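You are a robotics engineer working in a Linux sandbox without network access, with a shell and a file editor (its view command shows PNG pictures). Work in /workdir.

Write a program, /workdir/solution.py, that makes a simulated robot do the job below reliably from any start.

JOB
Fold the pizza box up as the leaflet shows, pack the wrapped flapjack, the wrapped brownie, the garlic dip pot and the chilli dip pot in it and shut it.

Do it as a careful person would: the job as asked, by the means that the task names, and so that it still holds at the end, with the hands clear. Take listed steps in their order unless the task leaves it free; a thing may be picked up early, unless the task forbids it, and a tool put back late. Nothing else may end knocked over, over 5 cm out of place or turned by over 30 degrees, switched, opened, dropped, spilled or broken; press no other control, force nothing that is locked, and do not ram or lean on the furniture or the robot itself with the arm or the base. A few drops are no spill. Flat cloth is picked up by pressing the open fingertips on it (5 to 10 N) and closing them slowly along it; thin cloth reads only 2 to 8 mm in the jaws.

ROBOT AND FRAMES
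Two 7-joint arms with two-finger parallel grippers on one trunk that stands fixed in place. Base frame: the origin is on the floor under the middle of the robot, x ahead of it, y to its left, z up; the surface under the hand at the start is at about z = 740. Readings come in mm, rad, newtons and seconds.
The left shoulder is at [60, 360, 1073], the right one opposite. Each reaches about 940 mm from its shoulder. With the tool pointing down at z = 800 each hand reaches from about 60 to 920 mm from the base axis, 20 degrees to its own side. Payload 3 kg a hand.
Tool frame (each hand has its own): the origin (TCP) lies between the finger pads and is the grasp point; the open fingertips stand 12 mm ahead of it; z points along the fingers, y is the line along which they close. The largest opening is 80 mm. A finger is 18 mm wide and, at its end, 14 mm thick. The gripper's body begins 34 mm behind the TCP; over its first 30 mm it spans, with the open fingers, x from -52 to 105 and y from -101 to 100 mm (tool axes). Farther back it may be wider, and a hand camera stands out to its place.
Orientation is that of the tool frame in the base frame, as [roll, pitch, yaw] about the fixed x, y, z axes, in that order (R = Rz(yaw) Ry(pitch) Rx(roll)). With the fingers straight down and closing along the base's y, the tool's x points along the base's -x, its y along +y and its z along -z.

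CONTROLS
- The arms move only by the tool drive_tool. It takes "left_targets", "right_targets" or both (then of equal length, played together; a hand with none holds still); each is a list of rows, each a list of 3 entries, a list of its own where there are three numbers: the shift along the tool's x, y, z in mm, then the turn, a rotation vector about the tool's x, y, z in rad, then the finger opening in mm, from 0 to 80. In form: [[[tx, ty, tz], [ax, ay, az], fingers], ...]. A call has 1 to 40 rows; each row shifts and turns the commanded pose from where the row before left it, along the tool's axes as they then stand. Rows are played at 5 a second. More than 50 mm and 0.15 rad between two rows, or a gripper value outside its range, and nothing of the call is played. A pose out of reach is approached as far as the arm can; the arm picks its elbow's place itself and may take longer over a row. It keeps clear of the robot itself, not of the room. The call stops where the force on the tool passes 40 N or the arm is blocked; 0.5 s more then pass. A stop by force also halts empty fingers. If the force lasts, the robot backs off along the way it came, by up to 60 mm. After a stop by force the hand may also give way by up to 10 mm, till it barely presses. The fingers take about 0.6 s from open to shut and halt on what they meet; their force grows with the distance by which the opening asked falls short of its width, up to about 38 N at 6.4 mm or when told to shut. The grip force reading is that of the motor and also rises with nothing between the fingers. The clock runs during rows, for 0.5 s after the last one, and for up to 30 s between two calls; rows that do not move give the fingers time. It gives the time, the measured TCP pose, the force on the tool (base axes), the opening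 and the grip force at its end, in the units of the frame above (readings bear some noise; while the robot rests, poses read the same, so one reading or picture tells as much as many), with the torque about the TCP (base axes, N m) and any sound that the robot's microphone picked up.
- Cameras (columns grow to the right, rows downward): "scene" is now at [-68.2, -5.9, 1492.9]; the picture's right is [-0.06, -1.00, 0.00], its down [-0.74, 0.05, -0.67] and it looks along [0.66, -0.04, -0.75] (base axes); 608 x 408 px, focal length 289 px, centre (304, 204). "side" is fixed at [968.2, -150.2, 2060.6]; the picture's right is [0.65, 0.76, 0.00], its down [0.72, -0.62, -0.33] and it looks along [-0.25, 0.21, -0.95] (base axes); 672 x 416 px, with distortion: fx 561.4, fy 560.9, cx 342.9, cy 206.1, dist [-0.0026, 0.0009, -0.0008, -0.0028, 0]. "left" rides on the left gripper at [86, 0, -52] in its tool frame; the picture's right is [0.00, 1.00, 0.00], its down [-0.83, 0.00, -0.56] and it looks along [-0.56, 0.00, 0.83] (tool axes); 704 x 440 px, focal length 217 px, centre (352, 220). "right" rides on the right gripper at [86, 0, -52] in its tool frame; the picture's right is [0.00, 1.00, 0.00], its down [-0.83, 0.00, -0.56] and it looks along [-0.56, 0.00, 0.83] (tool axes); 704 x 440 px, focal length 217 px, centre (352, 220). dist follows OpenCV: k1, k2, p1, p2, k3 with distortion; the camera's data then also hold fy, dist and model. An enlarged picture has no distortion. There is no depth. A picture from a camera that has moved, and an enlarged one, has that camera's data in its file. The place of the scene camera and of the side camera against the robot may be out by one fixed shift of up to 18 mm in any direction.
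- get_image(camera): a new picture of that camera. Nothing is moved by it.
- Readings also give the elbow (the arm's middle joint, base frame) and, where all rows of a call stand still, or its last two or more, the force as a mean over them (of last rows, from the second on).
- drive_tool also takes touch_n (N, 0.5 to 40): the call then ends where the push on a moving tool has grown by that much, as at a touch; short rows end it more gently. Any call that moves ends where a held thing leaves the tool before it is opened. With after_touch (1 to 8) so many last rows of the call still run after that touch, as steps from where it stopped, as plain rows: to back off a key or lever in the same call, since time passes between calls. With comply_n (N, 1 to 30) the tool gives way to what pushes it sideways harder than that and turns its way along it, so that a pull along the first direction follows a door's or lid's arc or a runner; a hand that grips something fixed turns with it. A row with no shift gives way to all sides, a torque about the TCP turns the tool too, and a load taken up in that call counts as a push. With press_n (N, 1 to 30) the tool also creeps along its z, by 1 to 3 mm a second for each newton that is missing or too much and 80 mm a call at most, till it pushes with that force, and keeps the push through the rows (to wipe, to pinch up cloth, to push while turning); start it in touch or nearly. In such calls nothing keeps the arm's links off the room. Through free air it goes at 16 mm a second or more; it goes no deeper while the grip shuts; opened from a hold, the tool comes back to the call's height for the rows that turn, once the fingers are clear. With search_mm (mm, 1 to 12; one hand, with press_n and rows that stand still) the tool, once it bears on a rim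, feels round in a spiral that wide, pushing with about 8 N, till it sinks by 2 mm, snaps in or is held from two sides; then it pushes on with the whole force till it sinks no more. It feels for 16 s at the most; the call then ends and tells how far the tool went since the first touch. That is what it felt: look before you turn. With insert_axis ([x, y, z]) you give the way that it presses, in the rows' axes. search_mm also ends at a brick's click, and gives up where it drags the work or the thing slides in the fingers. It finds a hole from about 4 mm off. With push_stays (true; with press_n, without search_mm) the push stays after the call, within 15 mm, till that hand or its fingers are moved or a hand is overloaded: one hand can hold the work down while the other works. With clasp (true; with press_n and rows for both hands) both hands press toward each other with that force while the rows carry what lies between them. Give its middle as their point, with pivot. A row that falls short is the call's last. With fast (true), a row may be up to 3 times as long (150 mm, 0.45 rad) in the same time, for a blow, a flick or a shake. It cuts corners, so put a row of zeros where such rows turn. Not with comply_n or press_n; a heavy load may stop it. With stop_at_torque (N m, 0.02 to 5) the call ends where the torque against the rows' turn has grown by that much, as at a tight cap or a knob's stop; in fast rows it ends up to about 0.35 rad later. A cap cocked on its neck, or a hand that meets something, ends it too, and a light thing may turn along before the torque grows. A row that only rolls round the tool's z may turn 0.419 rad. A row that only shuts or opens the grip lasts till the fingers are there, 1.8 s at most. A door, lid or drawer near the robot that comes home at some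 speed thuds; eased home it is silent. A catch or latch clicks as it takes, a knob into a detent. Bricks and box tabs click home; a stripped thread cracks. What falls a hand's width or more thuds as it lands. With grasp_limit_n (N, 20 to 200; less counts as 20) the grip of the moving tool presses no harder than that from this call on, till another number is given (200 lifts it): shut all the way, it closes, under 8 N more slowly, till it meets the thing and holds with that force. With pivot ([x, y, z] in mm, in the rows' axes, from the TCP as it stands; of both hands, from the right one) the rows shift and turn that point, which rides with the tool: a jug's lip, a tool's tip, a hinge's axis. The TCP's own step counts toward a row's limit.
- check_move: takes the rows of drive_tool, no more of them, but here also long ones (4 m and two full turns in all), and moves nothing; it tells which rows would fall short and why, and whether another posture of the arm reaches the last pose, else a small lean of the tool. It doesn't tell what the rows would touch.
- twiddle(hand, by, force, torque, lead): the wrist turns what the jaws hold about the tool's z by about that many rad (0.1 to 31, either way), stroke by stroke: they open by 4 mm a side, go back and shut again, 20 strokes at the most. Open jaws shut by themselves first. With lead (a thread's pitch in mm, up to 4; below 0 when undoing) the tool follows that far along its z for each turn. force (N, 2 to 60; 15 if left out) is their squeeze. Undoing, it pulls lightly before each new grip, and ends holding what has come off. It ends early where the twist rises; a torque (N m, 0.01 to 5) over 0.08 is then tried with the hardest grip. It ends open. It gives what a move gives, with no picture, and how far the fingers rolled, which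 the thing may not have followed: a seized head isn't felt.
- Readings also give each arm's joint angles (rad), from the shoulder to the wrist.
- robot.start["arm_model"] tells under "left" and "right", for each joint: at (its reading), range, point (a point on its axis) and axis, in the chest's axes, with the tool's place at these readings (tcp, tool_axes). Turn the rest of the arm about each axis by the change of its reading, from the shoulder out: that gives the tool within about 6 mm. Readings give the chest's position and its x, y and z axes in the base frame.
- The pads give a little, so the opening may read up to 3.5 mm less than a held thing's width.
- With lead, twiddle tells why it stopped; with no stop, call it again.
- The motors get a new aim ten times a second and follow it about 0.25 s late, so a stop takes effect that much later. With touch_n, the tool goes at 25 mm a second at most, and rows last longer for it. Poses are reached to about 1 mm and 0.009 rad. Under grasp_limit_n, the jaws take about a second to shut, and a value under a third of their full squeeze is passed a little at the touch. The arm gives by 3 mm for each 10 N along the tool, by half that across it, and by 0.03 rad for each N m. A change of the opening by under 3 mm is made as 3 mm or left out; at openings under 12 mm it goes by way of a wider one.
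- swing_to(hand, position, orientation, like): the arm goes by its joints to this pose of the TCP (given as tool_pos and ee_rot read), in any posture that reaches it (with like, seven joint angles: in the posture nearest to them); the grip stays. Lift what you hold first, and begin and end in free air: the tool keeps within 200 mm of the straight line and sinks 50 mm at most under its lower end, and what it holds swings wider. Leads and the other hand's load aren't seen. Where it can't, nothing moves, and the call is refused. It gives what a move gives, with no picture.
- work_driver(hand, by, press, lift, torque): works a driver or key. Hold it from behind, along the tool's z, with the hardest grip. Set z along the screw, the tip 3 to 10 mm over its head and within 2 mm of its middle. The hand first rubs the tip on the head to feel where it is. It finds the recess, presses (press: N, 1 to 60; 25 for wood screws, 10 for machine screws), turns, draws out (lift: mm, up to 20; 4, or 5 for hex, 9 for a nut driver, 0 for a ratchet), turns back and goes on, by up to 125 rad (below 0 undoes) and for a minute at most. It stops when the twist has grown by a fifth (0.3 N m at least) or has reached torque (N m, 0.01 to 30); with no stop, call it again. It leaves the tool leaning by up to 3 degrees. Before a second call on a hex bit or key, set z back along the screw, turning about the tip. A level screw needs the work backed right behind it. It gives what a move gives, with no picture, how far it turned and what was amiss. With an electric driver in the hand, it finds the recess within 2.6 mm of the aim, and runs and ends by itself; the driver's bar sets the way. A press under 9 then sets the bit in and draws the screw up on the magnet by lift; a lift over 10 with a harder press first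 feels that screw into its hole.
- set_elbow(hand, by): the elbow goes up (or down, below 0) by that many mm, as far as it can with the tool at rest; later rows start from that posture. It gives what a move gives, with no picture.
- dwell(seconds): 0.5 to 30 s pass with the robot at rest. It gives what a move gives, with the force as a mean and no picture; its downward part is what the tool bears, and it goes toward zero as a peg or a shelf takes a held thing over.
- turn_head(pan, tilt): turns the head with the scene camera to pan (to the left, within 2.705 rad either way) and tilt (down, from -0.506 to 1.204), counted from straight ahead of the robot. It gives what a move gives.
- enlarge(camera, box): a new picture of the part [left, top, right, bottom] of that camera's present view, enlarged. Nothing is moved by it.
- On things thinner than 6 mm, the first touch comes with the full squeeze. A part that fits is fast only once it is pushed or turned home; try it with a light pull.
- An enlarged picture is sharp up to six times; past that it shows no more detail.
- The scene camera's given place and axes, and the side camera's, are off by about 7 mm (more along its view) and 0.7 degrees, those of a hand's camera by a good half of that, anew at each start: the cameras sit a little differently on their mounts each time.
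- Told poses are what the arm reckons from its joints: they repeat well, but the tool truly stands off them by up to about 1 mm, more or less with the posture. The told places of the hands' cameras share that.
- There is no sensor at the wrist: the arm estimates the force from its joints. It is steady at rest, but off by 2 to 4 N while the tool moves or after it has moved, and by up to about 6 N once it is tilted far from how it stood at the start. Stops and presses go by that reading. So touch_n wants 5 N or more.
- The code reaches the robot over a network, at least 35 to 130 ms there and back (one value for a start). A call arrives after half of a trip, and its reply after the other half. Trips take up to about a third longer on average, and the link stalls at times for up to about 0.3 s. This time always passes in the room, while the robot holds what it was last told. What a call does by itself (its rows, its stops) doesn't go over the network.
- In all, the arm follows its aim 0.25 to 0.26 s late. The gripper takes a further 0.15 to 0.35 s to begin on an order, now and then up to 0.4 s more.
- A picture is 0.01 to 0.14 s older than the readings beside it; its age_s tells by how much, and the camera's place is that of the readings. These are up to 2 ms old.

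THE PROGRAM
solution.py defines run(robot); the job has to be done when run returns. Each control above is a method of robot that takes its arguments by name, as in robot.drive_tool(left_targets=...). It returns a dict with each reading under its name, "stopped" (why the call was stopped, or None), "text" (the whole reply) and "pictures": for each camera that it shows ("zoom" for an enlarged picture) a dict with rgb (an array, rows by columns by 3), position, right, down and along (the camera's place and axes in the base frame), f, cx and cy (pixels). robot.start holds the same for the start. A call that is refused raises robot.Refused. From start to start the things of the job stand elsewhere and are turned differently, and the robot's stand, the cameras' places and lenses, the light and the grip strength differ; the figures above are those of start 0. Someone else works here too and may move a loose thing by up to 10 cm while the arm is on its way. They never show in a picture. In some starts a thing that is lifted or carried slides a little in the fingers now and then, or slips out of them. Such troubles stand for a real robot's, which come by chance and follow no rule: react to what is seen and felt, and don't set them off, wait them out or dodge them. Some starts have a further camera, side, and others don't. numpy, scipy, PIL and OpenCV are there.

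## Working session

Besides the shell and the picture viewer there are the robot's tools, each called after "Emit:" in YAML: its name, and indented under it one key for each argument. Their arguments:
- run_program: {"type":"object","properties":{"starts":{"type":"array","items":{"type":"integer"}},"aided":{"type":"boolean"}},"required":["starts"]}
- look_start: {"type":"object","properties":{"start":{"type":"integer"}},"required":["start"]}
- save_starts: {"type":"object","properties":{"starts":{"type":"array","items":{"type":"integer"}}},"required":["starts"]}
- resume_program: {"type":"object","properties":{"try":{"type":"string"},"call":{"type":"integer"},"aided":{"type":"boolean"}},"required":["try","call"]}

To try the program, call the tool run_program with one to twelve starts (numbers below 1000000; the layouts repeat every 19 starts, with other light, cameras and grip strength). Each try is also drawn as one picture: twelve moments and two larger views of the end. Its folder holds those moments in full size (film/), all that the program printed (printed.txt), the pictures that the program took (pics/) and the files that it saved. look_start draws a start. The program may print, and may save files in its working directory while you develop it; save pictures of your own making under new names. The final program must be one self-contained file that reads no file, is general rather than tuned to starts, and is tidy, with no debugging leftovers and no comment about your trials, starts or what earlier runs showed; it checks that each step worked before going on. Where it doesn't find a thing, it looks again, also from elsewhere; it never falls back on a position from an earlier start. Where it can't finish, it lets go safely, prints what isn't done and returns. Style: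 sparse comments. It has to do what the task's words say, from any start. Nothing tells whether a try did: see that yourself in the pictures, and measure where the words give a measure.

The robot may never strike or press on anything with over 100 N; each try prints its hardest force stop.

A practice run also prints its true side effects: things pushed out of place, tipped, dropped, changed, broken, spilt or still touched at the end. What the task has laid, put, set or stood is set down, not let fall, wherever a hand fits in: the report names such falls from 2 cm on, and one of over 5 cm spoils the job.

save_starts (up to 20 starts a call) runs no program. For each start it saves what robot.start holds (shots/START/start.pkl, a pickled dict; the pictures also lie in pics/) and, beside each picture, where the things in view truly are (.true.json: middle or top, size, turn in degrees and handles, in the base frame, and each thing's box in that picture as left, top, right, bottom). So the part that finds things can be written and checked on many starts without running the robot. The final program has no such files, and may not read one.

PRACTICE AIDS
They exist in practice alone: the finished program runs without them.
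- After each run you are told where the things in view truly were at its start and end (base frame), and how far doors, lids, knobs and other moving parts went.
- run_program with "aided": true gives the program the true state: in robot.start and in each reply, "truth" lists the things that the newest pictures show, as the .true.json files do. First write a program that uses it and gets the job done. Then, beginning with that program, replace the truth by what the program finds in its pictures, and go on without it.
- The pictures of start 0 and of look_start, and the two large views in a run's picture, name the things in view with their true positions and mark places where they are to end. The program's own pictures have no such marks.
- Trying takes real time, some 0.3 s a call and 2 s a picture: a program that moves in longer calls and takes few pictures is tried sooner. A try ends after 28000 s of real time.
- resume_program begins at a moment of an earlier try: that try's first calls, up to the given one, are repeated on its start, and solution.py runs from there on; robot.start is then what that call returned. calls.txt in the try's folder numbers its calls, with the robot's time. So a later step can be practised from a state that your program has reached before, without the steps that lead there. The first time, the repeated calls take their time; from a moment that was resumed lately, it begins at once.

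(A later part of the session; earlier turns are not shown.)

```bash
cd /workdir; cat src/c_sight* src/d_plan*
```

```text
SHOULDER = {'left': vec(60, 360, 1073), 'right': vec(60, -360, 1073)}
BALL = np.array([rot_z(a) @ (cos(b), 0, sin(b)) for a in range(0, 360, 45) for b in (-65, -22, 22, 65)])
CELL = 4
GRID = np.stack(np.meshgrid(np.arange(100, 1000, CELL), np.arange(-500, 900, CELL), [TABLE], indexing='ij'), -1)[:, :, 0]


def grown(mask, by):
    return cv2.dilate(np.uint8(mask), cv2.getStructuringElement(cv2.MORPH_ELLIPSE, (2 * by + 1,) * 2)) > 0


def robot_solids(arms, camera):
    """Rough shapes of the hands and arms, to tell what they hide from a camera."""
    solids = []
    for hand in HANDS:
        tool, half = Frame(*arms.pose(hand)), arms.opening(hand) / 2
        parts = [block((-12, 12), (s * (half - 2), s * (half + 28)), (-36, 14)) for s in (1, -1)]
        parts += [block((-30, 30), (-105, 105), (-107, -33)), block((-55, 50), (-50, 50), (-270, -38))]
        if hand != camera:
            parts.append(block((30, 115), (-22, 22), (-95, -38)))
        joints = tool.point((0, 0, -240)), vec(*arms.reading[hand + '_elbow']), SHOULDER[hand]
        links = [np.vstack([joint + 85 * BALL for joint in joints[i:i + 2]]) for i in (0, 1)]
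        solids += [tool.point(part) for part in parts] + links * (hand != camera)
    return solids


class View:
    """A picture, balanced so that the table is grey, and the place of its camera."""

    def __init__(self, camera, picture, mount, error, white, hiding):
        self.camera, self.mount, self.size = camera, mount, picture['rgb'].shape[:2]
        self.told = Frame(picture['position'], np.column_stack([picture[k] for k in ('right', 'down', 'along')]))
        self.f, self.middle = picture['f'], vec(picture['cx'], picture['cy']) - .5
        self.correct(error)
        self.clear = np.float32(~self.mask(hiding))
        rgb = cv2.GaussianBlur(np.float32(picture['rgb']) + 1, (0, 0), .7)
        self.white = self.table_colour(rgb) if white is None else white
        self.rgb = rgb / np.float32(self.white)
        red, green, blue = cv2.split(self.rgb)
        self.hue = np.dstack([np.log(red / green), np.log(green / blue)])
        self.warmth = (red - blue) * ((.5 - self.hue[..., 0]) / .15).clip(0, 1)
        self.card = np.float32((np.abs(self.hue - (.18, .3)) < (.12, .17)).all(2) & (green > .2))

    def table_colour(self, rgb):
        spots = self.pixels(GRID[60:180, 75:275].reshape(-1, 3))
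        colours = self.read(rgb, spots)[self.read(self.clear, spots) > .9]
        hues = np.diff(np.log(colours))
        counts, a, b = np.histogram2d(*hues.T, 31, [(-.16, .16), (-.24, .24)])
        i, j = np.unravel_index(cv2.GaussianBlur(counts, (0, 0), 1.5).argmax(), counts.shape)
        return np.median(colours[np.abs(hues - (a[i], b[j])).max(1) < .06], 0)

    def correct(self, error):
        """The error is a shift and a turn in the axes of the camera's mount."""
        self.eye = Frame(self.told.origin + self.mount @ error[:3],
                         turned(self.mount @ np.radians(error[3:])) @ self.told.axes)

    def pixels(self, points):
        p = self.eye.local(points)
        return self.middle + self.f * p[..., :2] / np.maximum(p[..., 2:], 1)

    def read(self, image, pixels):
        """The image's values at these pixels; zero outside it."""
        spots = np.float32(pixels.reshape(-1, pixels.shape[-2], 2).clip(-9, 9999))
        values = cv2.remap(np.float32(image), spots, None, cv2.INTER_LINEAR)
        return values.reshape(pixels.shape[:-1] + image.shape[2:])

    def from_above(self, image, points=GRID):
        return self.read(image, self.pixels(points))

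    def mask(self, solids, near=8):
        image = np.zeros(self.size, np.uint8)
        for p in map(self.eye.local, solids):
            a, b = p[p[:, 2] > near, None], p[p[:, 2] <= near]
            if len(a):
                cuts = a + (b - a) * (a[..., 2:] - near) / (a[..., 2:] - b[:, 2:])
                p = np.vstack([a[:, 0], cuts.reshape(-1, 3)])
                hull = cv2.convexHull(np.int32((self.middle + self.f * p[:, :2] / p[:, 2:]) * 8))
                cv2.fillConvexPoly(image, hull, 1, shift=3)
        return image > 0

    def evidence(self):
        return (2 * self.card - 1) * self.clear


def edge_points(box, eye, shift=(0, 0)):
    """The border points of all panels, on the face that the eye sees, shifted outward and along."""
    points = []
    for name, frame in box.panels.items():
        flat, out = BORDERS[name][:, :2], BORDERS[name][:, 2:]
        flat = flat + shift[0] * out + shift[1] * out[:, ::-1] * (1, -1)
        points.append(frame.point(np.c_[flat, np.full(len(flat), CARD * (frame.local(eye)[2] > 0))]))
    return np.vstack(points)


class Edges:
    """Where a view shows the outline of the box, within `reach` mm of where it is expected."""

    def __init__(self, view, box, reach):
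        points, outward, onward = [edge_points(box, view.eye.origin, s) for s in ((0, 0), (1, 0), (0, 1))]
        spots, scale = view.pixels(points), view.eye.local(points)[:, 2].clip(1) / view.f
        normal = (view.pixels(onward) - spots)[:, ::-1] * (1, -1)
        normal /= norm(normal, axis=1, keepdims=True) + 1e-9
        breadth = ((view.pixels(outward) - spots) * normal).sum(1)
        normal *= np.sign(breadth)[:, None]
        body = view.mask(box.solids())
        line = spots[:, None] + normal[:, None] * np.c_[[-4, 0, 4, 6]]
        self.use = ((view.read(view.clear, line).min(1) > .9) & (view.read(body, line[:, 2:]).max(1) < .1)
                    & (np.abs(breadth) * scale > .15) & (scale * view.f > 30))
        self.view, self.normal, self.scale = view, normal[self.use], scale[self.use]
        self.found, self.seen = spots[self.use], np.zeros(self.use.sum(), bool)
        if self.use.any():
            self.search(np.clip(reach / self.scale, 2, 40))

    def search(self, reach):
        steps = np.arange(-int(reach.max()) - 4, int(reach.max()) + 5)
        line = self.found[:, None] + self.normal[:, None] * steps[:, None]
        warmth, card, clear = [self.view.read(image, line) for image in
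                               (self.view.warmth, self.view.card, self.view.clear)]
        fall = warmth[:, :-2] - warmth[:, 2:]
        off = np.abs(steps[3:-3]) / reach[:, None]
        merit = (fall[:, 2:-2] * (1 - .4 * off) * (off <= 1) * (card[:, :-6] > .5) * (card[:, 6:] < .5)
                 * (clear[:, 6:] > .9))
        rows, best = np.arange(len(line)), merit.argmax(1)
        weights = fall[rows[:, None], best[:, None] + np.arange(1, 4)].clip(1e-6)
        self.found = self.found + self.normal * (steps[best + 3] + weights @ (-1, 0, 1) / weights.sum(1))[:, None]
        self.seen = merit[rows, best] > .04

    def misses(self, box):
        spots = self.view.pixels(edge_points(box, self.view.eye.origin)[self.use])
        return (((spots - self.found) * self.normal).sum(1) * self.scale)[self.seen]


def agreement(views, box):
    """The share of the expected outline that the views show in its place."""
    edges = [Edges(view, box, 5) for view in views]
    return sum((np.abs(e.misses(box)) < np.maximum(2.8, e.scale[e.seen])).sum() for e in edges) / max(
        30, sum(len(e.seen) for e in edges))


def fit(views, box, creases=(), errors=None, leeway=(40, 40, 15), reaches=(16, 10, 6, 4, 3)):
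    """Fits the place of the box, the given creases and, if given, the cameras' errors to the views.

    Returns the box and how uncertain its place is.
    """
    cameras = list(errors or ())
    start = np.hstack([box.place, [box.fold.get(name, 0) for name in creases], *[errors[c] for c in cameras]])
    leeway = np.hstack([leeway, [8] * len(creases),
                        *[np.repeat((15, 1) if camera == 'scene' else (4, .5), 3) for camera in cameras]])

    def build(values):
        for i, camera in enumerate(cameras):
            errors[camera] = values[3 + len(creases):][6 * i:6 * i + 6]
        for view in views if cameras else ():
            view.correct(errors[view.camera])
        return Box(values[:3], {**box.fold, **dict(zip(creases, values[3:]))})

    def misses(values):
        guess = build(values)
        return np.hstack([e.misses(guess) for e in edges])

    values = start
    for reach in reaches:
        guess = build(values)
        edges = [Edges(view, guess, reach) for view in views]
        miss = misses(values)
        slope = np.column_stack([misses(values + nudge) - miss for nudge in np.eye(len(values)) * .02]) / .02
        step = np.zeros(len(values))
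        for softness in (reach, reach / 2, reach / 4, reach / 4):
            weight = .25 / (1 + ((miss + slope @ step) / softness) ** 2)
            stiffness = slope.T * weight @ slope + np.diag(leeway ** -2.)
            step = -np.linalg.solve(stiffness, slope.T * weight @ miss + (values - start) / leeway ** 2)
        values = values + step
    return build(values), np.sqrt(np.diag(np.linalg.inv(stiffness))[:3] @ (1, 1, 2.3 ** 2))


def scan(views, box, crease, angles):
    """The box with the angle at this crease that explains the views best; a tie keeps the expected one."""
    evidence = [view.evidence() for view in views]

    def merit(angle):
        solids = box.bent({crease: angle}).solids()
        shown = sum(e[view.mask(solids)].sum() for view, e in zip(views, evidence))
        return shown - 2 * abs(angle - box.fold.get(crease, 0))
    return box.bent({crease: max(angles, key=merit)})


def search(view, box, yaws):
    """The place on the table where the outline of the box matches a wide view best."""
    half = 100
    shown = cv2.copyMakeBorder(view.from_above(view.evidence()), *[half] * 4, cv2.BORDER_CONSTANT)
    around = GRID[:2 * half + 1, :2 * half + 1] - GRID[half, half] + box.origin
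    best = -np.inf
    for yaw in yaws:
        body = view.from_above(view.mask(box.at((*box.origin[:2], yaw)).solids()), around) > .5
        match = cv2.matchTemplate(shown, np.float32(1.6 * body - .6 * grown(body, 4)), cv2.TM_CCORR)
        if match.max() > best:
            best, place = match.max(), (*GRID.reshape(-1, 3)[match.argmax(), :2], yaw)
    return box.at(place)


def covered(views, box):
    """The points of the flat blank that most views show as hidden under something."""
    votes = sum(view.from_above(view.evidence() * view.mask(box.solids())) for view in views)
    return GRID[grown(~grown(votes > -.9, 1), 1)]


class Food(NamedTuple):
    size: tuple
    height: float
    label: tuple
    colour: tuple
    spot: tuple

    @property
    def round(self):
        return self.size[0] == self.size[1]

    def depth(self, size, x, y):
        return size[0] / 2 - np.hypot(x, y) if self.round else np.minimum(size[0] / 2 - abs(x), size[1] / 2 - abs(y))


# top face, height, white label, colour against the table, place in the box
FOOD = {
    'wrapped flapjack': Food((100, 42), 22, (45, 19), (1.38, 1.1, .7), (-39, -24, 90)),
    'wrapped brownie': Food((75, 46), 26, (45, 19), (.62, .47, .41), (39, 42, 90)),
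    'garlic dip pot': Food((53, 53), 30, (53, 53), (1.55, 1.55, 1.55), (-36, 57, 80)),
    'chilli dip pot': Food((53, 53), 30, (41, 41), (1.2, .5, .43), (33, -33, 54)),
}
BOARD = 10


def match_food(view, food, guess, span, cell, turns):
    """The frame under the food within `span` of the guess, and how well the view matches it, up to 1."""
    half, steps = (np.add(food.size, 16) / 2 / cell).astype(int), int(span / cell)
    x, y = np.meshgrid(*[np.arange(-n, n + 1) * cell for n in half], indexing='ij')
    label, top = food.depth(food.label, x, y), food.depth(food.size, x, y)
    pattern = np.float32(np.clip(label / max(cell, 1.5) + .5, 0, 1) - .2 * ((abs(x) < 17) & (abs(y) < 4)))
    band, window = np.float32((top > 1) & (top < 5)), np.float32(label > -6)
    x, y = np.meshgrid(*[np.arange(-n, n + 1) * cell for n in half + steps], indexing='ij')
    points, best = np.dstack([x, y, np.full(x.shape, food.height)]), (guess, 0)
    for turn in (0,) if food.round else turns:
        frame = guess.sub(0, 0, turn)
        rgb = view.from_above(view.rgb, frame.point(points)) + 1e-3
        off = np.log(cv2.GaussianBlur(rgb, (0, 0), 1.2 / cell) / food.colour)
        tint = np.diff(off) / (.12 + .45 * abs(np.diff(np.log(food.colour))))
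        alike = np.float32(np.exp(-(tint ** 4).sum(2) - (off[..., 0] / (.4 if food.label == food.size else .6)) ** 4))
        shape = cv2.matchTemplate(rgb[..., 2], pattern, cv2.TM_CCOEFF_NORMED, mask=window)
        body = cv2.matchTemplate(alike, band / band.sum(), cv2.TM_CCORR)
        score = np.nan_to_num(shape, posinf=0, neginf=0).clip(0, 1) * (body / .6).clip(0, 1)
        if score.max() > best[1]:
            shift = (np.unravel_index(score.argmax(), score.shape) - vec(steps)) * cell
            best = frame.sub(*shift), score.max()
    return best


def on_board(view, food, item):
    """Whether the green of the board shows round the food."""
    x, y = np.mgrid[-70:71:3, -70:71:3]
    hue = view.from_above(view.hue, item.point(np.dstack([x, y, 0 * x])))
    return (hue[abs(food.depth(food.size, x, y) + 7.5) < 4.5, 0] < -.25).mean() > .25


def patch(*rectangles):
    """Points round rectangles that are given as (least x, most x, least y, most y)."""
    return np.vstack([border(((a, c), (b, c), (b, d), (a, d)), 12)[:, :2] for a, b, c, d in rectangles])


class Needs(NamedTuple):
    """What some work needs around the box, in the box frame."""
    bare: np.ndarray  # nothing may stand here
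    low: np.ndarray  # nothing taller than the food may stand here
    borne: np.ndarray  # this has to lie on the table
    reach: list  # hand, fingertip, rotation
    yaws: tuple = (-180, 0, 180)  # least, best, most


def at_wing(back):
    """The farthest pose of the right hand at a wing, with the back wall at this angle."""
    return 'right', rot_x(back) @ (85, 174, -8) + (0, 96.5, 0), rot_x(back) @ down(270, 15, 0)


LID_FLAT = (-119, 119, 135, 349)
FOR_SIDES = Needs(
    patch((-131, 131, -145, 140), (-93, 93, -183, 0), LID_FLAT, (-178, 178, -190, -55)),
    patch((-245, 245, -210, -10), (-225, 225, 0, 70)),
    patch((-178, 178, -190, 135)),
    [('right', (-25, -72, 3), down(180, 18)), ('right', (-143, -112, 0), down(190)),
     ('right', (-65, -115, 16), down(190, 20, 180))],
    (60, 85, 135))
FOR_WALLS = Needs(
    patch((-138, 138, -150, 150), (-93, 93, -183, 0), LID_FLAT, (-45, 5, -215, 0)),
    patch((-230, 230, -190, 190), (-120, 80, -300, 0)),
    patch((-95, 95, -215, 135)),
    [('right', (0, -55, 3), down(270, 12)), ('right', (130, -130, 16), down(270, 10)),
     ('right', (67, -69, 16), down(270, 10)), ('right', (-49, -80, 45), down(180)),
     ('left', (-135, 125, 65), down(90, 10)), ('left', (-67, 69, 65), down(90, 10))],
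    (-15, 15, 45))
FOR_LID = Needs(
    patch((-110, 110, -115, 135), LID_FLAT, (-55, 30, 135, 425)),
    patch((-200, 110, -290, 0)),
    patch((-95, 95, -100, 140)),
    [at_wing(46), ('right', (39, 42, 9), down(270)), ('right', (-36, 57, 9), down(260)),
     ('left', (0, 270, 190), rot_x(-42) @ down(180))],
    (-10, 5, 45))


def placed(points, places):
    """The points of the box frame as they lie for each of the places."""
    x, y, yaw = places.T[..., None]
    return x + cos(yaw) * points[:, 0] - sin(yaw) * points[:, 1], y + sin(yaw) * points[:, 0] + cos(yaw) * points[:, 1]


def spare_reach(hand, tip, rotation, places):
    """How much of the arm's length is to spare at this pose, for each place of the box."""
    wrist = tip - 219 * rotation[:, 2]
    x, y = placed(np.array([wrist, tip]), places)
    arm = np.c_[x[:, 0], y[:, 0], np.full(len(x), TABLE + wrist[2])] - SHOULDER[hand]
    axis = np.c_[np.diff(x), np.diff(y), np.full(len(x), tip[2] - wrist[2])] / 219
    stretch = np.hypot((arm * axis).sum(1), norm(np.cross(arm, axis), axis=1) - 88)
    return np.minimum(712 - stretch, stretch - 260)


class Table:
    """A map of what stands on the table besides the box."""

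    def __init__(self):
        self.taken = np.zeros(GRID.shape[:2], bool)
        self.by_food = np.zeros(GRID.shape[:2], bool)

    def update(self, view, box, food):
        shade = [prism(solid[:, :2], TABLE, solid[:, 2].max()) for solid in box.solids()]
        known = ~grown(view.from_above(view.clear * ~view.mask(shade)) < .99, 4)
        light = np.log(view.rgb[..., 1])
        steep = np.hypot(cv2.Sobel(light, -1, 1, 0), cv2.Sobel(light, -1, 0, 1)) / 8
        odd = (np.abs(cv2.GaussianBlur(view.hue, (0, 0), 1)).max(2) > .11) | (light < -1) | (steep > .07)
        self.taken[known] = view.from_above(odd)[known] > .5
        for item in food:
            self.by_food |= norm(GRID[..., :2] - item.origin[:2], axis=2) < 105
        near = (GRID[..., 0] < 450) & (abs(GRID[..., 1]) < 230)
        self.edge = GRID[(self.taken & near).sum(1) > .7 * near.sum(1).max(), 0, 0].max(initial=200)
        count, parts, sizes, _ = cv2.connectedComponentsWithStats(np.uint8(self.taken & (GRID[..., 0] > self.edge + 30)))
        things = (parts > 0) & (sizes[parts, cv2.CC_STAT_AREA] > 25)
        self.room = [CELL * (cv2.distanceTransform(np.uint8(~m), cv2.DIST_L2, 5)
                             - cv2.distanceTransform(np.uint8(m), cv2.DIST_L2, 5))
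                     for m in (things, things & ~self.by_food)]

    def margin(self, needs, places):
        """The least room to spare, for each place of the box."""
        margins = [spare_reach(*pose, places) for pose in needs.reach]
        for points, room in zip((needs.bare, needs.low), self.room):
            cells = [((v - v0) / CELL).round().astype(int).clip(0, n - 1)
                     for v, v0, n in zip(placed(points, places), GRID[0, 0], room.shape)]
            margins.append(room[tuple(cells)].min(1))
        least, _, most = needs.yaws
        return np.min([*margins, placed(needs.bare, places)[0].min(1) - 180,
                       placed(needs.borne, places)[0].min(1) - self.edge,
                       20 + 4 * np.minimum(places[:, 2] - least, most - places[:, 2])], 0)

    def better_place(self, needs, box):
        """Where the box should go for this work; None if it may stay."""
        least, best, most = needs.yaws
        places = np.mgrid[400:700:10, 0:380:10, least:most + 1:5].reshape(3, -1).T
        margin, here = self.margin(needs, places), self.margin(needs, box.place[None])[0]
        if here > min(10, margin.max() - 6):
            return None
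        effort = norm(places[:, :2] - box.place[:2], axis=1) / 40 + abs(places[:, 2] - best) / 5
        goal = places[np.argmax(np.minimum(margin, 35) - effort)]
        return goal if (abs(goal - box.place) > (8, 8, 3)).any() else None

    def route(self, box, goal, reach=()):
        """Places that lead the box to the goal past the other things."""
        outline = np.vstack([box.local(frame.point(np.c_[BORDERS[name][::3, :2], BORDERS[name][::3, 0] * 0]))
                             for name, frame in box.panels.items()])[:, :2]
        share = np.linspace(0, 1, 13)[:, None]
        bows = np.mgrid[-120:121:20, -120:121:20, :1].reshape(3, -1).T
        routes = box.place + share * (*(goal - box.place)[:2], wrap(goal[2] - box.yaw)) + \
            4 * share * (1 - share) * bows[:, None]
        margin = self.margin(Needs(outline, outline[:1], FOR_LID.borne, reach, (-999, 0, 999)), routes.reshape(-1, 3))
        cost = (np.clip(25 - margin, 0, None) ** 2).reshape(len(bows), -1).sum(1) + norm(bows, axis=1)
        return routes[cost.argmin()]

    def press_points(self, route):
        """Two fingertip poses with which the hands can slide the flat blank along the route."""
        spots = [(x, y, 10) for x in (-70, -35, 0, 35, 70) for y in range(-165, 300, 30)]
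        spots = vec(*spots, *[(x, y, 10) for x in (-110, 110) for y in range(-75, 76, 30)])
        x, y = placed(spots, route)
        left, right = [np.minimum([spare_reach(hand, spot, down(0), route).min() for spot in spots],
                                  x.min(0) - self.edge - 30) for hand in HANDS]
        dx, dy = x[:, :, None] - x[:, None], y[:, :, None] - y[:, None]
        heading = np.degrees(np.arctan2(dy, dx))
        merit = np.min(np.broadcast_arrays(left[:, None], right, np.hypot(dx, dy)[0] - 205,
                                           3 * (heading.min(0) - 40), 3 * (155 - heading.max(0))), 0)
        i, j = np.unravel_index(merit.argmax(), merit.shape)
        heading = heading[0, i, j] - route[0, 2]
        return {'left': (spots[i], down(heading)), 'right': (spots[j], down(heading + 180))}
```

```bash
cd /workdir; cat src/e_bench*
```

```text
class Bench:
    """Keeps track of the box and the food, and brings the box to where the hands can work on it."""

    def __init__(self, robot):
        self.robot, self.arms, self.table = robot, Arms(robot), Table()
        self.errors = {camera: np.zeros(6) for camera in ('scene', *HANDS)}
        self.whites, self.food = {}, {}
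        self.box = Box((550, 150, 0), {})

    def angle(self, crease):
        return self.box.fold.get(crease, 0)

    def expect(self, angles):
        self.box = self.box.bent(angles)

    def view(self, camera, part=None):
        reply = self.robot.get_image(camera=camera) if part is None else self.robot.enlarge(camera=camera, box=part)
        view = View(camera, reply['pictures'][camera if part is None else 'zoom'],
                    self.arms.pose(camera)[1] if camera in HANDS else np.eye(3),
                    self.errors[camera], self.whites.get(camera), robot_solids(self.arms, camera))
        self.whites[camera] = view.white
        return view

    def clear_height(self):
        return max(75, max(solid[:, 2].max() for solid in self.box.solids()) - TABLE + 35)

    def overhead(self, x, y, turn=90):
        """Poses high over this point from which both hand cameras see the table."""
        return {'left': ROOM((x, y + 140, 250), down(180 - turn)), 'right': ROOM((x, y - 140, 250), down(180 + turn))}

    def parked(self, hand):
        y = self.box.origin[1]
        return ROOM((430, y + 380, 250), down(150)) if hand == 'left' else ROOM((430, y - 400, 230), down(270))

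    def calibrate(self):
        """Finds the flat blank and, from it, how the cameras sit on their mounts. Returns the views."""
        self.robot.turn_head(pan=.15, tilt=.85)
        for shift in (0, 50, -50):
            views = []
            for x, turn in ((480, 0), (600, 175), (540, 90)):
                self.arms.travel(self.overhead(x, 140 + shift, turn), 200)
                views += [self.view(hand) for hand in HANDS]
            self.scene = self.view('scene')
            self.errors = {camera: np.zeros(6) for camera in self.errors}
            box, _ = fit([self.scene], search(self.scene, self.box, range(-180, 180, 4)))
            self.box, _ = fit(views + [self.scene], box, errors=self.errors, reaches=(45, 30, 20, 12, 6, 4, 3))
            if min(agreement([view], self.box) for view in views) > .7:
                return views + [self.scene]
        raise Lost('the flat box')

    def measure(self, views, box, creases):
        """Fits the box to the views; if that is poor, starts again from other angles at the creases."""
        best = box, 0
        for guess in [box] + [box.bent({crease: angle}) for crease in creases for angle in (90, 0, 45)]:
            guess, _ = fit(views, guess)
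            for crease in creases:
                guess = scan(views, guess, crease, range(-60 if 'ear' in crease[0] else 0, 131, 4))
            guess, doubt = fit(views, guess, list(guess.fold), reaches=(10, 6, 4, 3))
            best = max(best, (guess, agreement(views, guess) * (doubt < 2)), key=lambda found: found[1])
            if best[1] > .9:
                break
        return best

    def posts(self, shift):
        """A point beside the box, from which its creases show end on, and one over it."""
        x, y = self.box.origin[0], np.clip(self.box.origin[1], 40, 260) + shift
        beside = (min(x + 190, 630), min(y + 80, 270)) if self.angle('back') > 20 else (max(x - 170, 410), y)
        return [beside, (np.clip(x, 500, 570), y)]

    def survey(self, *creases):
        """Finds the box and measures these creases."""
        for shift, least in ((0, .82), (0, .82), (60, .76), (-60, .7)):
            views = []
            for post in self.posts(shift)[not creases:]:
                self.arms.travel(self.overhead(*post), self.clear_height())
                for hand in HANDS:
                    self.arms.untwist(hand)
                views += [self.view(hand) for hand in HANDS]
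            self.scene = self.view('scene')
            found = self.measure(views, self.box, creases)
            if found[1] < .88:
                box = search(self.scene, self.box, self.box.yaw + np.arange(-60, 61, 4))
                found = max(self.measure(views, fit(views + [self.scene], box)[0], creases), found, key=lambda f: f[1])
            self.box = found[0]
            if found[1] > least:
                return self.table.update(self.scene, self.box, self.food.values())
        raise Lost('the box')

    def glance(self, hands):
        """Checks, from where the hands are, that the box has not been moved."""
        views = [self.view(hand) for hand in hands]
        box, _ = fit(views, self.box, list(self.box.fold), leeway=(4, 4, 1.5), reaches=(10, 6, 4, 3))
        if agreement(views, box) < .65 or norm((box.place - self.box.place) * (1, 1, 2)) > 8:
            raise Trouble('the box is not where it was')

    def approach(self, goals):
        """Brings hands over their goals, looks once more and lowers them. An idle hand is parked."""
        idle = {hand: self.parked(hand) for hand in HANDS if hand not in goals}
        self.arms.travel({**idle, **goals}, self.clear_height(), land=False)
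        self.glance(goals)
        self.arms.travel(goals, self.clear_height())

    def pinch(self, hand, goal, least=1.5, most=16):
        self.arms.go({hand: [(*goal[:2], 0)] + STILL * 2})
        if not least < self.arms.opening(hand) < most:
            raise Trouble('the card is not in the jaws')

    def let_go(self):
        """Opens the jaws, wide for springy card and a little for food, and draws both hands back."""
        arms = self.arms
        wider = {hand: np.interp(arms.opening(hand), (1, 1.5, 30, 36, 66), (0, 70, 70, 50, 80)) for hand in HANDS}
        with suppress(Trouble):
            arms.go({hand: [(None, None, wider[hand])] + STILL * 3 for hand in HANDS}, grasp_limit_n=200)
        back = {hand: [(p - 50 * rotation[:, 2], None, None)] for hand, (p, rotation) in arms.aim.items()}
        try:
            arms.go(back, step=15)
        except Trouble:
            for hand in HANDS:
                with suppress(Trouble):
                    arms.go({hand: back[hand]}, step=15)

    def settle(self, needs):
        """Moves the box, if it has to, to a place that suits the work."""
        for _ in range(6):
            goal = self.table.better_place(needs, self.box)
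            if goal is None:
                return
            try:
                (self.carry if self.angle(('side', 1)) > 70 else self.slide)(goal)
            except Trouble as trouble:
                print(f'moving the box: {trouble}')
                self.let_go()
            self.survey()

    def lead(self, hands, route):
        """Takes the box along the route with the hands that are on it."""
        arms = self.arms
        held = {hand: (self.box.local(arms.aim[hand][0]), self.box.axes.T @ arms.aim[hand][1]) for hand in hands}
        ways = {hand: [Frame.flat(*place)(*held[hand], at=(0, 0, 0)) for place in route] for hand in hands}
        try:
            arms.go({hand: way[1:] for hand, way in ways.items()}, step=10 if len(hands) > 1 else 25)
        finally:
            off = sum(norm([waypoint[0] - arms.pose(hand)[0] for waypoint in ways[hand]], axis=1) for hand in hands)
            self.box = self.box.at(route[off.argmin()])

    def slide(self, goal):
        """Slides the flat blank under a fingertip of each hand."""
        turn = wrap(goal[2] - self.box.yaw)
        route = self.table.route(self.box, goal)[:int(12 * min(1, 85 / max(abs(turn), 1))) + 1]
        self.approach({hand: self.box(*pose, 0) for hand, pose in self.table.press_points(route).items()})
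        self.arms.press(HANDS, 11)
        self.lead(HANDS, route)

    def carry(self, goal):
        """Slides the box by a wall."""
        tip, rotation = ((0, -93.1, 16), down(180)) if self.angle('front') > 80 else ((92.5, 0, 16), down(90))
        self.approach({'left': self.box(tip, rotation, 36)})
        self.pinch('left', self.box(tip, rotation))
        self.lead(['left'], self.table.route(self.box, goal, [('left', tip, rotation)]))
        self.arms.go({'left': [(None, None, 36)] + STILL})

    def uncover(self, cover):
        """Holds the blank down, pinches the cloth that lies on these points of its rim and draws it off."""
        arms, (x, y, _) = self.arms, self.box.local(cover).mean(0)
        line = self.box.sub(x, y, 90 * np.sign(y) if abs(y - 83) > 2 * abs(x) else 90 - 90 * np.sign(x))
        rim = line.local(np.vstack(self.box.solids()))[:, 0].max()
        puller, holder = HANDS[::1 if line.origin[1] > self.box.origin[1] else -1]
        spot = max(block((-60, 60), (-50, 50), (10, 10)),
                   key=lambda spot: spare_reach(holder, spot, down(0), self.box.place[None]))

        def outside(x, z, opening):
            return line((rim + x, 0, z), down(0, 20, 180), opening)
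        self.approach({holder: self.box(spot, down(HEADING[holder] - self.box.yaw), 0), puller: outside(12, 100, 80)})
        arms.press([holder], 20)
        for z in (25, 16, 12, 9):
            arms.go({puller: [outside(12, z, 80)] + STILL * 2}, step=8)
            if arms.force(puller)[2] > 7:
                break
        arms.go({puller: [outside(12, z, opening) for opening in range(70, -1, -10)] + STILL * 2})
        arms.go({puller: [outside(50, z + 4, 0)] + STILL}, step=3)
        arms.go({puller: [outside(50, z + 4, 50)] + STILL * 2 + [outside(30, 60, 50), outside(10, 120, 50)]}, step=10)

    def find_food(self, name):
        """Looks for it with the head, then from above with the right hand."""
        corners = self.scene.pixels(block((250, 850), (-420, 380), (TABLE, TABLE)))
        part = np.clip([*corners.min(0), *corners.max(0)], 0, self.scene.size[::-1] * 2).tolist()
        for post in (None, (480, -120), (600, -220), (480, -300), (400, -20), (520, 100)):
            if post:
                self.arms.travel({'left': self.parked('left'), 'right': ROOM((*post, 270), down(180))}, 240)
            view = self.view('right') if post else self.view('scene', part)
            item, score = match_food(view, FOOD[name], Frame.flat(550, -20, 0, TABLE + BOARD), 400, 2.5,
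                                     range(-90, 90, 15))
            if score > .75:
                self.food[name] = item
                return item
        raise Lost('the ' + name)

    def see_food(self, name, guess, heading):
        """Its place near the guess as the right hand sees it, or None. Glare may hide it from one side."""
        food = FOOD[name]
        for aside in (0, 60, -60):
            post = Frame.flat(*guess.origin[:2], heading)((0, aside, 85), down(0), food.size[1] + 14)
            self.arms.travel({'left': self.parked('left'), 'right': post}, 85, land=False)
            view = self.view('right')
            item, _ = match_food(view, food, guess, 30, 1.5, range(-30, 31, 5))
            floor = CARD if self.in_box(item) else BOARD if on_board(view, food, item) else 0
            sight = item.point((0, 0, food.height)) - view.eye.origin
            under = item.origin + sight * (TABLE + floor - item.origin[2]) / sight[2]
            item, score = match_food(view, food, Frame(under, item.axes), 3, .5, range(-4, 5))
            if score > .78:
                return item

    def in_box(self, item):
        return np.abs(self.box.local(item.origin)[:2]).max() < 85
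```

```bash
cd /workdir; cat src/f_job*
```

```text
GRIP_HEIGHT, CARRY_HEIGHT = 6, 55  # of the fingertips, over the food's underside and over the table
FINGERS = np.array([(x * (8.7 + .04 * k), y * (14 + .22 * k), -k) for x in (1, -1) for y in (1, -1) for k in (0, 24)])


def at_edge(hinge, side, angle, radius, lean=0, rise=0):
    """The corner of an open pad on the free edge of a side, as that swings about the hinge's y."""
    tip = radius * cos(angle), 0, radius * sin(angle) + rise
    return hinge(tip, rot_y(lean) @ down(-10 * side), 80, (-8.5, -40 * side, 12))


def within(low, high):
    return lambda *angles: low < min(angles) and max(angles) < high


class Job(Bench):
    def ease_side(self, side):
        """One hand holds the side down; the other lifts the rest of the blank by its far edge."""
        arms, holder, worker = self.arms, *HANDS[::side]
        far = self.angle(('side', -side))
        outward, inward = [self.box.sub(91.5 * side, -72, 90 + turn * side) for turn in (-90, 90)]

        def holding(z):
            return outward((17, 5 * side, z), down(0, 12, 90 * side), 0)

        def arc(angle, depth, rise=0):
            return at_edge(inward, -side, angle, 183 + 39.3 * cos(far) - depth, angle / 4, rise)
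        self.approach({holder: holding(11), worker: arc(0, -12, 12)})
        arms.press([holder], 18)
        depth = 6 if far > 5 else 10
        arms.go({worker: [arc(0, -6, 4), arc(0, -5, -1), arc(0, depth, -1)]}, step=5)
        if far <= 5:
            depth = arms.bear(worker, partial(arc, 1), depth, 15)
        top = 35 if far > 5 else 33
        arms.go({worker: [arc(a, depth) for a in (2, 3.5, *np.linspace(5, top, 12))]})
        arms.wait(3)
        arms.go({worker: [arc(a, depth) for a in (29, 24, 19, 15, 11, 8)] + [arc(7, 0), arc(7, -12)]}, step=15)
        arms.go({holder: [holding(16)]}, step=3)
        self.expect({('side', side): 10})

    def raise_side(self, side):
        """One hand holds the base; the other bends the side well over, so that it springs back upright."""
        arms, worker, holder = self.arms, *HANDS[::side]
        start, hinge = min(self.angle(('side', side)), 90), self.box.sub(91.5 * side, -72, 90 - 90 * side)

        def beside(depth, above=0):
            return at_edge(hinge, side, 0, 39.3 * cos(start) - depth, 0, max(1.5, 39.3 * sin(start) - 6) + above)

        def arc(angle, depth=0):
            radius, lean, rise = [np.interp(angle, (18, 26, 34, 43, 52, 62), values) for values in (
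                (39 - depth, 39 - depth, 39 - depth, 37 - depth / 2, 35, 32.3),
                (0, 2, 6, 11, 16, 20), (-5, -6, -6, -6, -6, 0))]
            return at_edge(hinge, side, angle, radius, lean, rise)
        self.approach({holder: hinge((-116, 0, 11), down(180, 18), 0), worker: beside(-12, 10)})
        arms.press([holder], 18)
        arms.go({worker: [beside(-6)]}, step=5)
        depth = arms.bear(worker, beside, 6, 12) if start < 20 else 4
        arms.go({worker: [arc(a, depth) for a in (18, 26, 34, 43, 52, *np.linspace(62, 148, 8)) if a > start + 3]})
        for top in range(152, 173, 4):
            arms.go({worker: [arc(top)] + STILL * 2})
            if arms.load(worker) > 19:
                break
        arms.wait(4)
        arms.go({worker: [arc(a) for a in np.linspace(top - 15, 65, 4)] + [at_edge(hinge, side, 46, 54, 20)]})
        self.expect({('side', side): 90, ('front ear', side): -28, ('back ear', side): -28})

    def fold_ears(self, ear):
        arms, end = self.arms, 1 if ear == 'back ear' else -1
        worker, holder = HANDS[::end]
        starts = {side: min(-25, self.angle((ear, side))) for side in (1, -1) if self.angle((ear, side)) < 65}
        first = max(starts)

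        def pushing(side, angle, gap=0):
            turn = end * side
            rotation = down(90 * turn, 10)
            along, out = vec(-sin(angle), turn * cos(angle), 0), vec(cos(angle), turn * sin(angle), 0)
            tip = (6, 0, 16) + 33 * along + (1.4 + gap - (FINGERS @ rotation.T @ out).min()) * out
            return self.box.sub(91.5 * side, 93.3 * end, 90 - 90 * side)(tip, rotation, 0)
        self.approach({holder: self.box((0, -55 * end, 10), down(-90 * end, 12), 0),
                       worker: pushing(first, starts[first], 8)})
        arms.press([holder], 12)
        for side, start in starts.items():
            if side != first:
                arms.travel({worker: pushing(side, start, 8)}, 65)
            arms.go({worker: [pushing(side, a) for a in np.linspace(start + 10, 154, 10)]})
            arms.wait(4)
            arms.go({worker: [pushing(side, a, gap) for a, gap in ((135, 0), (110, 0), (85, 3))]})
            self.expect({(ear, side): 90})

    def tip_over(self, tip, rotation, crease, angle):
        """Pinches a wall and tips the box over a crease of its base, which bends that crease against the table."""
        def tipped(a, sink=0):
            frame = self.box.hinged(vec(0, crease, CARD / 2), rot_x(-np.sign(crease) * a))
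            p, goal, _ = frame(tip, rotation)
            return p - (0, 0, sink), goal, None
        self.approach({'left': self.box(tip, rotation, 36)})
        self.pinch('left', tipped(0))
        angles = np.linspace(0, angle, int(angle / 7) + 2)
        self.arms.go({'left': [tipped(a, 1) for a in angles[1:]]})
        self.arms.wait(3)
        self.arms.go({'left': [tipped(a) for a in angles[-2::-1]] + [(None, None, 36)] + STILL})

    def ease_front(self):
        self.tip_over((92, -64, 14), down(90), -96.5, 35)
        self.expect({'front': 13})

    def hold_base(self, goal):
        self.approach({'left': self.box((30, 62, 11), down(90, 18), 0), 'right': goal})
        self.arms.press(['left'], 18)

    def raise_front(self):
        wide, start = 83.5, self.angle('front')

        def pushing(x, z):
            return self.box.sub(-20, -96.5, -90)((x, 0, z), down(0, 7), 0, (-8.7, 0, 12))

        def arc(angle, gap=-4):
            return pushing(wide * cos(angle) + gap, max(6, wide * sin(angle) - 16))
        self.hold_base(pushing(wide * cos(start) + 12, 14 + wide * sin(start) / 2))
        self.arms.go({'right': [arc(start, 8), *map(arc, np.linspace(start, 75, 9)), pushing(0, 68)]}, step=8)
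        self.arms.wait(2)
        self.arms.go({'right': [pushing(38, 65), pushing(68, 65), pushing(74, 100)]}, step=15)
        self.expect({'front': 46})

    def on_front(self, out, z, opening, lean=0, finger=1):
        """The tip of a pad (1 the inner, -1 the outer, 0 midway) in line with one of the front wall's tabs."""
        return self.box.sub(-49, -96.5, -90)((out, 0, z), down(-90, lean, 0), opening, (0, finger * opening / 2, 12))

    def roll_front(self):
        """The back of one finger stands the wall up and tips it over; the jaws then close on it."""
        arms, pad, start, curled = self.arms, self.on_front, self.angle('front'), self.angle('inner') > 20

        def edge(angle, gap=0):
            return pad(83.5 * cos(angle) + 14 + gap, 83.5 * sin(angle) - 11, 50)

        def back(angle, gap=0):
            return pad(39 * cos(angle) + 1.4 + gap, 39 * sin(angle) - 6, 80, 18, -1)

        def curling(angle):
            out, lean = -6.8 - 32.5 * cos(angle) - 1.4 * sin(angle), np.interp(angle, (0, 65), (12, 0))
            z = 40.5 - 32.5 * sin(angle) + 1.4 * cos(angle) - np.interp(angle, (55, 75), (3, 0))
            return pad(out, z, (2.5 - out + 3 * (angle < 20)) / cos(lean), lean)
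        self.hold_base(back(start, 12) if curled else edge(start, 12))
        if curled:
            arms.go({'right': [*map(back, np.linspace(start, 92, 4)), pad(1, 34, 46, 18, -1)] + STILL}, step=7)
        else:
            arms.go({'right': [*map(edge, np.linspace(start, 68, 3)), pad(30, 77, 50), pad(15, 81, 50)]}, step=10)
            way = [pad(14 - 41 * sin(a) + 1.4 * cos(a), 40.5 + 41 * cos(a) + 1.4 * sin(a), 50, a / 6)
                   for a in (10, 20, 30, 40, 48, 55)]
            arms.go({'right': way + [pad(-31, 55, 50, 12), pad(-39.5, 40, 50, 12)]}, step=7)
        self.expect({'front': 52, 'top': 55, 'inner': 45})
        for angle in (15, 30, 45, 55, 65, 75):
            arms.go({'right': [curling(angle)]}, step=6)
            if arms.load('right') > 28:
                raise Trouble('the wall jams')
            if angle == 30:
                arms.go({'left': arms.up('left', 60) + [self.box((30, 220, 100), down(90, 18))]})
        self.latch_tabs()

    def latch_tabs(self):
        """Pinches the double wall and rocks it: outward frees tabs that jam on the base, inward clicks them home."""
        arms = self.arms

        def astride(lean, opening=0, z=11):
            return self.on_front(-3.4 + lean / 14, z, opening, lean, 0)
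        arms.clicks = 0
        arms.go({'right': [astride(0)] + STILL * 6})
        for lean in (-4, -8, -12, 12, 0, -6, -12, -16, 16, 0, -8, -14, -20):
            arms.go({'right': [astride(lean)] + STILL * 2})
            if arms.clicks > 1:
                self.expect({'front': 89.5, 'top': 80, 'inner': 99})
                break
        opening = 30 if arms.clicks > 1 else 70
        arms.go({'right': [astride(0, opening)] + STILL * 2 + [astride(0, opening, 55)]})

    def raise_back(self):
        self.tip_over((0, -93.1, 16), down(180), 96.5, 90)
        self.expect({'back': 32})

    def on_lid(self, x, y, opening, **angles):
        """The left hand in line with the lid's flap, with these angles at the creases."""
        return self.box.bent(angles).panels['flap']((x, y, CARD / 2), rot_x(-90) @ down(180), opening)

    def fold_wing(self, side):
        """The left hand holds the lid up; a finger of the right one pushes the wing over and flat."""
        arms, rest = self.arms, self.angle('back')
        held = next((a for a in (36, 40, 44) if spare_reach(*at_wing(a), self.box.place[None]) > 20), 48)

        def holding(y, opening, back=rest):
            return self.on_lid(50 * side, y, opening, back=back, flap=0)

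        def pad(x, z):
            lid = self.box.bent({'back': held}).panels['lid']
            return lid((side * (86.5 + x), 270, CARD / 2 + z), down(-90, 15, 90 - 90 * side), 80, (0, -40 * side, 12))

        def edge(a, push):
            return pad(31.5 * cos(a) - 2.1 - push * cos(15), 31.5 * sin(a) - 7.7 + push * sin(15))

        def face(a, radius=25):
            return pad(radius * cos(a) + 1.4 * sin(a), radius * sin(a) - 1.4 * cos(a))
        self.approach({'left': holding(385, 50), 'right': pad(50, 70)})
        arms.go({'left': [holding(305, 50)]})
        self.pinch('left', holding(305, 0))
        arms.go({'left': [holding(305, 0, a) for a in np.linspace(rest, held, 5)[1:]]})
        arms.go({'right': [edge(0, -8)]})
        arms.go({'right': [edge(0, 0), edge(0, 3)] + STILL}, step=4)
        arms.go({'right': [edge(a, 3) for a in (4, 8, 16, 24, 24, 34, 46, 58, 70, 70)]
                 + [face(a) for a in (90, 105, 120, 135, 150, 160)]})
        for z in (4, -1, -4, -7, -10):
            arms.go({'right': [pad(-24, z)] + STILL})
            if arms.load('right') > 14:
                break
        arms.wait(1)
        arms.go({'right': [face(160), face(135), face(110), face(85, 27), pad(15, 45), pad(15, 80)]})
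        arms.go({'left': [holding(305, 0, a) for a in np.linspace(held, rest, 5)[1:]]
                 + [(None, None, 50)] + STILL + [holding(385, 50)]})
        self.expect({('wing', side): 98})

    def fold_flap(self):
        """Bends it part of the way only: it has to spring against the front wall to keep the lid shut."""
        arms, start = self.arms, self.angle('flap')
        self.approach({'left': self.on_lid(0, 385, 40)})
        arms.go({'left': [self.on_lid(0, 330.3, 40)]})
        self.pinch('left', self.on_lid(0, 330.3, 0))
        arms.go({'left': [self.on_lid(0, 330.3, 0, flap=a) for a in np.linspace(start, 112, 15)[1:]]})
        arms.wait(4)
        arms.go({'left': [self.on_lid(0, 330.3, 0, flap=a) for a in np.linspace(112, 66, 7)[1:]]
                 + [(None, None, 24)] + STILL + [self.on_lid(0, 380, 24, flap=66)]})
        self.expect({'flap': 64})

    def grip_heading(self, name):
        """Bars are taken across; pots so that the fingers keep clear of the other food and the walls."""
        item, food = self.food[name], FOOD[name]
        if not food.round:
            return 260 + wrap(item.yaw - 260, 180)

        def merit(heading):
            tips = item.point([(x, y * s, 0) for x in (-9, 9) for y in (34, 48) for s in (1, -1)]
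                              @ rot_z(heading - item.yaw).T)
            gaps = [-FOOD[key].depth(FOOD[key].size, *other.local(tips).T[:2]).max()
                    for key, other in self.food.items() if key != name]
            walls = np.abs(np.abs(self.box.local(tips)[:, :2]).max(1) - 91).min() - 3
            return min(14, walls, *gaps) - abs(heading - 250) / 30
        return max(range(170, 351, 5), key=merit)

    def spot(self, name):
        x, y, yaw = FOOD[name].spot
        return Frame(self.box.point((x, y, CARD)), self.box.axes @ rot_z(yaw))

    def lies_packed(self, name):
        item = self.see_food(name, self.spot(name), self.spot(name).yaw + 180)
        if item is not None:
            self.food[name] = item
        return item is not None and norm(item.origin - self.spot(name).origin) < 8

    def pick_up(self, name):
        """Returns the place to which it can be put back."""
        arms, width = self.arms, FOOD[name].size[1]

        def above(z):
            return Frame(self.food[name].origin, np.eye(3))((0, 0, z), down(self.grip_heading(name)), width + 14)
        for _ in range(4):
            item = self.see_food(name, self.food[name], self.grip_heading(name))
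            steady = item is not None and norm((item.origin - self.food[name].origin)[:2]) < 12
            self.food[name] = item or self.find_food(name)
            if steady:
                break
        else:
            raise Trouble('it is not where it was')
        arms.go({'right': [above(70), above(50), above(GRIP_HEIGHT + 5), above(GRIP_HEIGHT)]}, step=15)
        arms.go({'right': [(None, None, 0)] + STILL * 2}, grasp_limit_n=20)
        if not width - 12 < arms.opening('right') < width + 5:
            raise Trouble('it is not in the jaws')
        return Frame(item.origin, rot_z(self.grip_heading(name) - 180))

    def set_down(self, place):
        """Lowers the food until something bears it, and lets go."""
        arms = self.arms

        def at(z):
            return place((0, 0, GRIP_HEIGHT + z), down(180))
        arms.travel({'right': at(0)}, CARRY_HEIGHT, land=False)
        arms.go({'right': [at(13)] + STILL * 2}, step=15)
        free = arms.force('right')[2]
        for z in (8, 4, 0):
            arms.go({'right': [at(z)] + STILL * 2})
            if arms.force('right')[2] - free > 6:
                break
        arms.go({'right': [(None, None, arms.opening('right') + 9)] + STILL * 2})
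        arms.go({'right': [at(40), at(80)]}, step=25, grasp_limit_n=200)

    def pack(self, name):
        arms = self.arms
        home = self.pick_up(name)
        try:
            arms.go({'right': arms.up('right', CARRY_HEIGHT)}, step=15)
            arms.travel({'right': self.spot(name)((0, 0, 0), down(180))}, CARRY_HEIGHT, land=False)
            self.glance(HANDS)
            self.set_down(self.spot(name))
        except Trouble:
            arms.wait(1.5)
            if arms.grip['right'] == 0 and arms.opening('right') > 30:
                self.set_down(home)
            raise
        self.food[name] = self.spot(name)
        if not self.lies_packed(name):
            raise Trouble('it does not lie in its place')

    def count_food(self):
        for name in FOOD:
            if not self.lies_packed(name):
                self.pack(name)

    def lid_pose(self, back, lid, y, lean, opening=0, shift=0):
        """The left hand's forward finger on the outside of the lid, with these angles at the creases."""
        box, outer = self.box, 14 * (90 - lid > lean)
        spot = box.local(box.bent({'back': back, 'lid': lid}).panels['lid'].point((0, y + outer * (opening > 0), 0)))
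        return box(spot + (0, shift, 0), down(180, lean, 90), opening, (0, -opening / 2 - outer, 12))

    def tucking(self, y, z=50):
        return self.box((0, y, z), down(270, 20), 0, (-8.7, 0, 12))

    def lower_lid(self):
        """The left hand brings the lid down while the right one first holds the box, then tucks the flap in."""
        arms, tucking, back, lid = self.arms, self.tucking, self.angle('back'), self.angle('lid')

        def wall(opening):
            return self.box((-91.5, -58, 24), down(270, 18), opening)

        def behind(back, lid, lean, y=305):
            return self.lid_pose(back, lid, y, lean)

        def astride(lid, lean=26, shift=3):
            return self.lid_pose(90, lid, 205.6, lean, 80, shift)
        self.approach({'left': self.lid_pose(back + 3, lid, 400, 30), 'right': wall(20)})
        self.pinch('right', wall(0))
        arms.go({'left': [behind(back - 8, lid, 53, 350), behind(back - 8, lid, 53)]})
        arms.go({'left': [behind(a, lid, np.interp(a, (40, 90), (53, 45))) for a in np.linspace(back, 90, 9)]
                 + [behind(90, a, 45) for a in np.linspace(lid, max(lid, 32), 5)[1:]]})
        lid = max(lid, 32) + 3
        arms.go({'left': [behind(90, lid - 2, 42, 289), behind(90, lid - 1, 38, 254),
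                          self.lid_pose(90, lid, 205.6, 34, 40), astride(lid, 32, 0)] + STILL}, step=20)
        arms.go({'right': [wall(20)] + STILL})
        arms.go({'right': [self.box((-91.5, -72, 70), down(270, 20)), self.box((-60, -190, 80), down(270, 20), 0),
                           tucking(-160, 60)]})
        arms.go({'left': [astride(a, np.interp(a, (35, 60), (32, 26)), np.interp(a, (35, 70), (0, 3)))
                          for a in np.linspace(lid, 77, 8)[1:]] + STILL})
        arms.go({'right': [tucking(-115)]})
        arms.go({'right': [tucking(-82)]}, step=5)
        arms.go({'left': [astride(a) for a in (79, 81, 83, 85)] + STILL})
        arms.go({'right': [tucking(-100), tucking(-120, 75)]}, step=12)
        arms.go({'right': [tucking(-60, 80), tucking(-60, 62)]})
        arms.go({'right': [tucking(-60, 47)]}, step=4)
        arms.go({'left': [astride(65, shift=12), self.box((0, 120, 130), down(180, 25, 90))]})

    def shut_lid(self):
        if self.angle('back') + self.angle('lid') < 165:
            self.lower_lid()
        else:
            self.approach({'right': self.tucking(-60, 85)})
            self.arms.go({'right': [self.tucking(-60, 47)]}, step=4)
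        self.arms.wait(3)
        self.arms.go({'right': [self.tucking(-60, 58)]}, step=4)
        self.expect({'back': 87, 'lid': 93, 'flap': 86})

    def steps(self):
        """Each step: its name, the room it needs, its action, the creases it bends and a test of their angles."""
        both = ('first', 1), ('second', -1)
        return [
            *[(f'{name} side eased', FOR_SIDES, partial(self.ease_side, side), [('side', side)], within(6, 105))
              for name, side in both],
            *[(f'{name} side up', FOR_SIDES, partial(self.raise_side, side), [('side', side)], within(78, 105))
              for name, side in both],
            *[(f'{ear}s in', FOR_WALLS, partial(self.fold_ears, ear), [(ear, 1), (ear, -1)], within(65, 180))
              for ear in ('back ear', 'front ear')],
            ('front wall eased', FOR_WALLS, self.ease_front, ['front'], within(6, 100)),
            ('front wall up', FOR_WALLS, self.raise_front, ['front'], within(33, 100)),
            ('front wall rolled over', FOR_WALLS, self.roll_front, ['front'], within(80, 100)),
            ('back wall up', FOR_LID, self.raise_back, ['back'], within(24, 100)),
            *[(f'{name} wing in', FOR_LID, partial(self.fold_wing, side), [('wing', side)], within(88, 125))
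              for name, side in both],
            ('flap in', FOR_LID, self.fold_flap, ['flap'], within(50, 100)),
            *[(f'{name} packed', FOR_LID, partial(self.pack, name)) for name in FOOD],
            ('food counted', FOR_LID, self.count_food),
            ('lid shut', FOR_LID, self.shut_lid, ['back', 'lid'], lambda back, lid: back > 78 and back + lid > 177),
        ]

    def carry_out(self, name, needs, action, creases=(), test=None):
        """Tries the step until the cameras show that it has worked. Steps without creases check themselves."""
        for _ in range(4):
            try:
                self.settle(needs)
                action()
                if not creases:
                    return True
            except Trouble as trouble:
                print(f'{name}: {trouble}')
                self.let_go()
            self.survey(*creases)
            if creases and test(*map(self.angle, creases)):
                return True
        return False

    def start(self):
        for _ in range(4):
            cover = covered(self.calibrate(), self.box)
            if len(cover) < 25:
                break
            try:
                self.uncover(cover)
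            except Trouble:
                self.let_go()
        for name in FOOD:
            self.find_food(name)
        self.survey()


def run(robot):
    job = Job(robot)
    steps = job.steps()
    try:
        job.start()
        while steps and job.carry_out(*steps[0]):
            del steps[0]
    except Lost as thing:
        print(f'Cannot find {thing}.')
    except (Trouble, robot.Refused) as trouble:
        print(f'Stopped: {trouble}')
    if steps:
        job.let_go()
        print('Not done: ' + ', '.join(step[0] for step in steps))
    else:
        print('The box is folded, packed and shut.')
```

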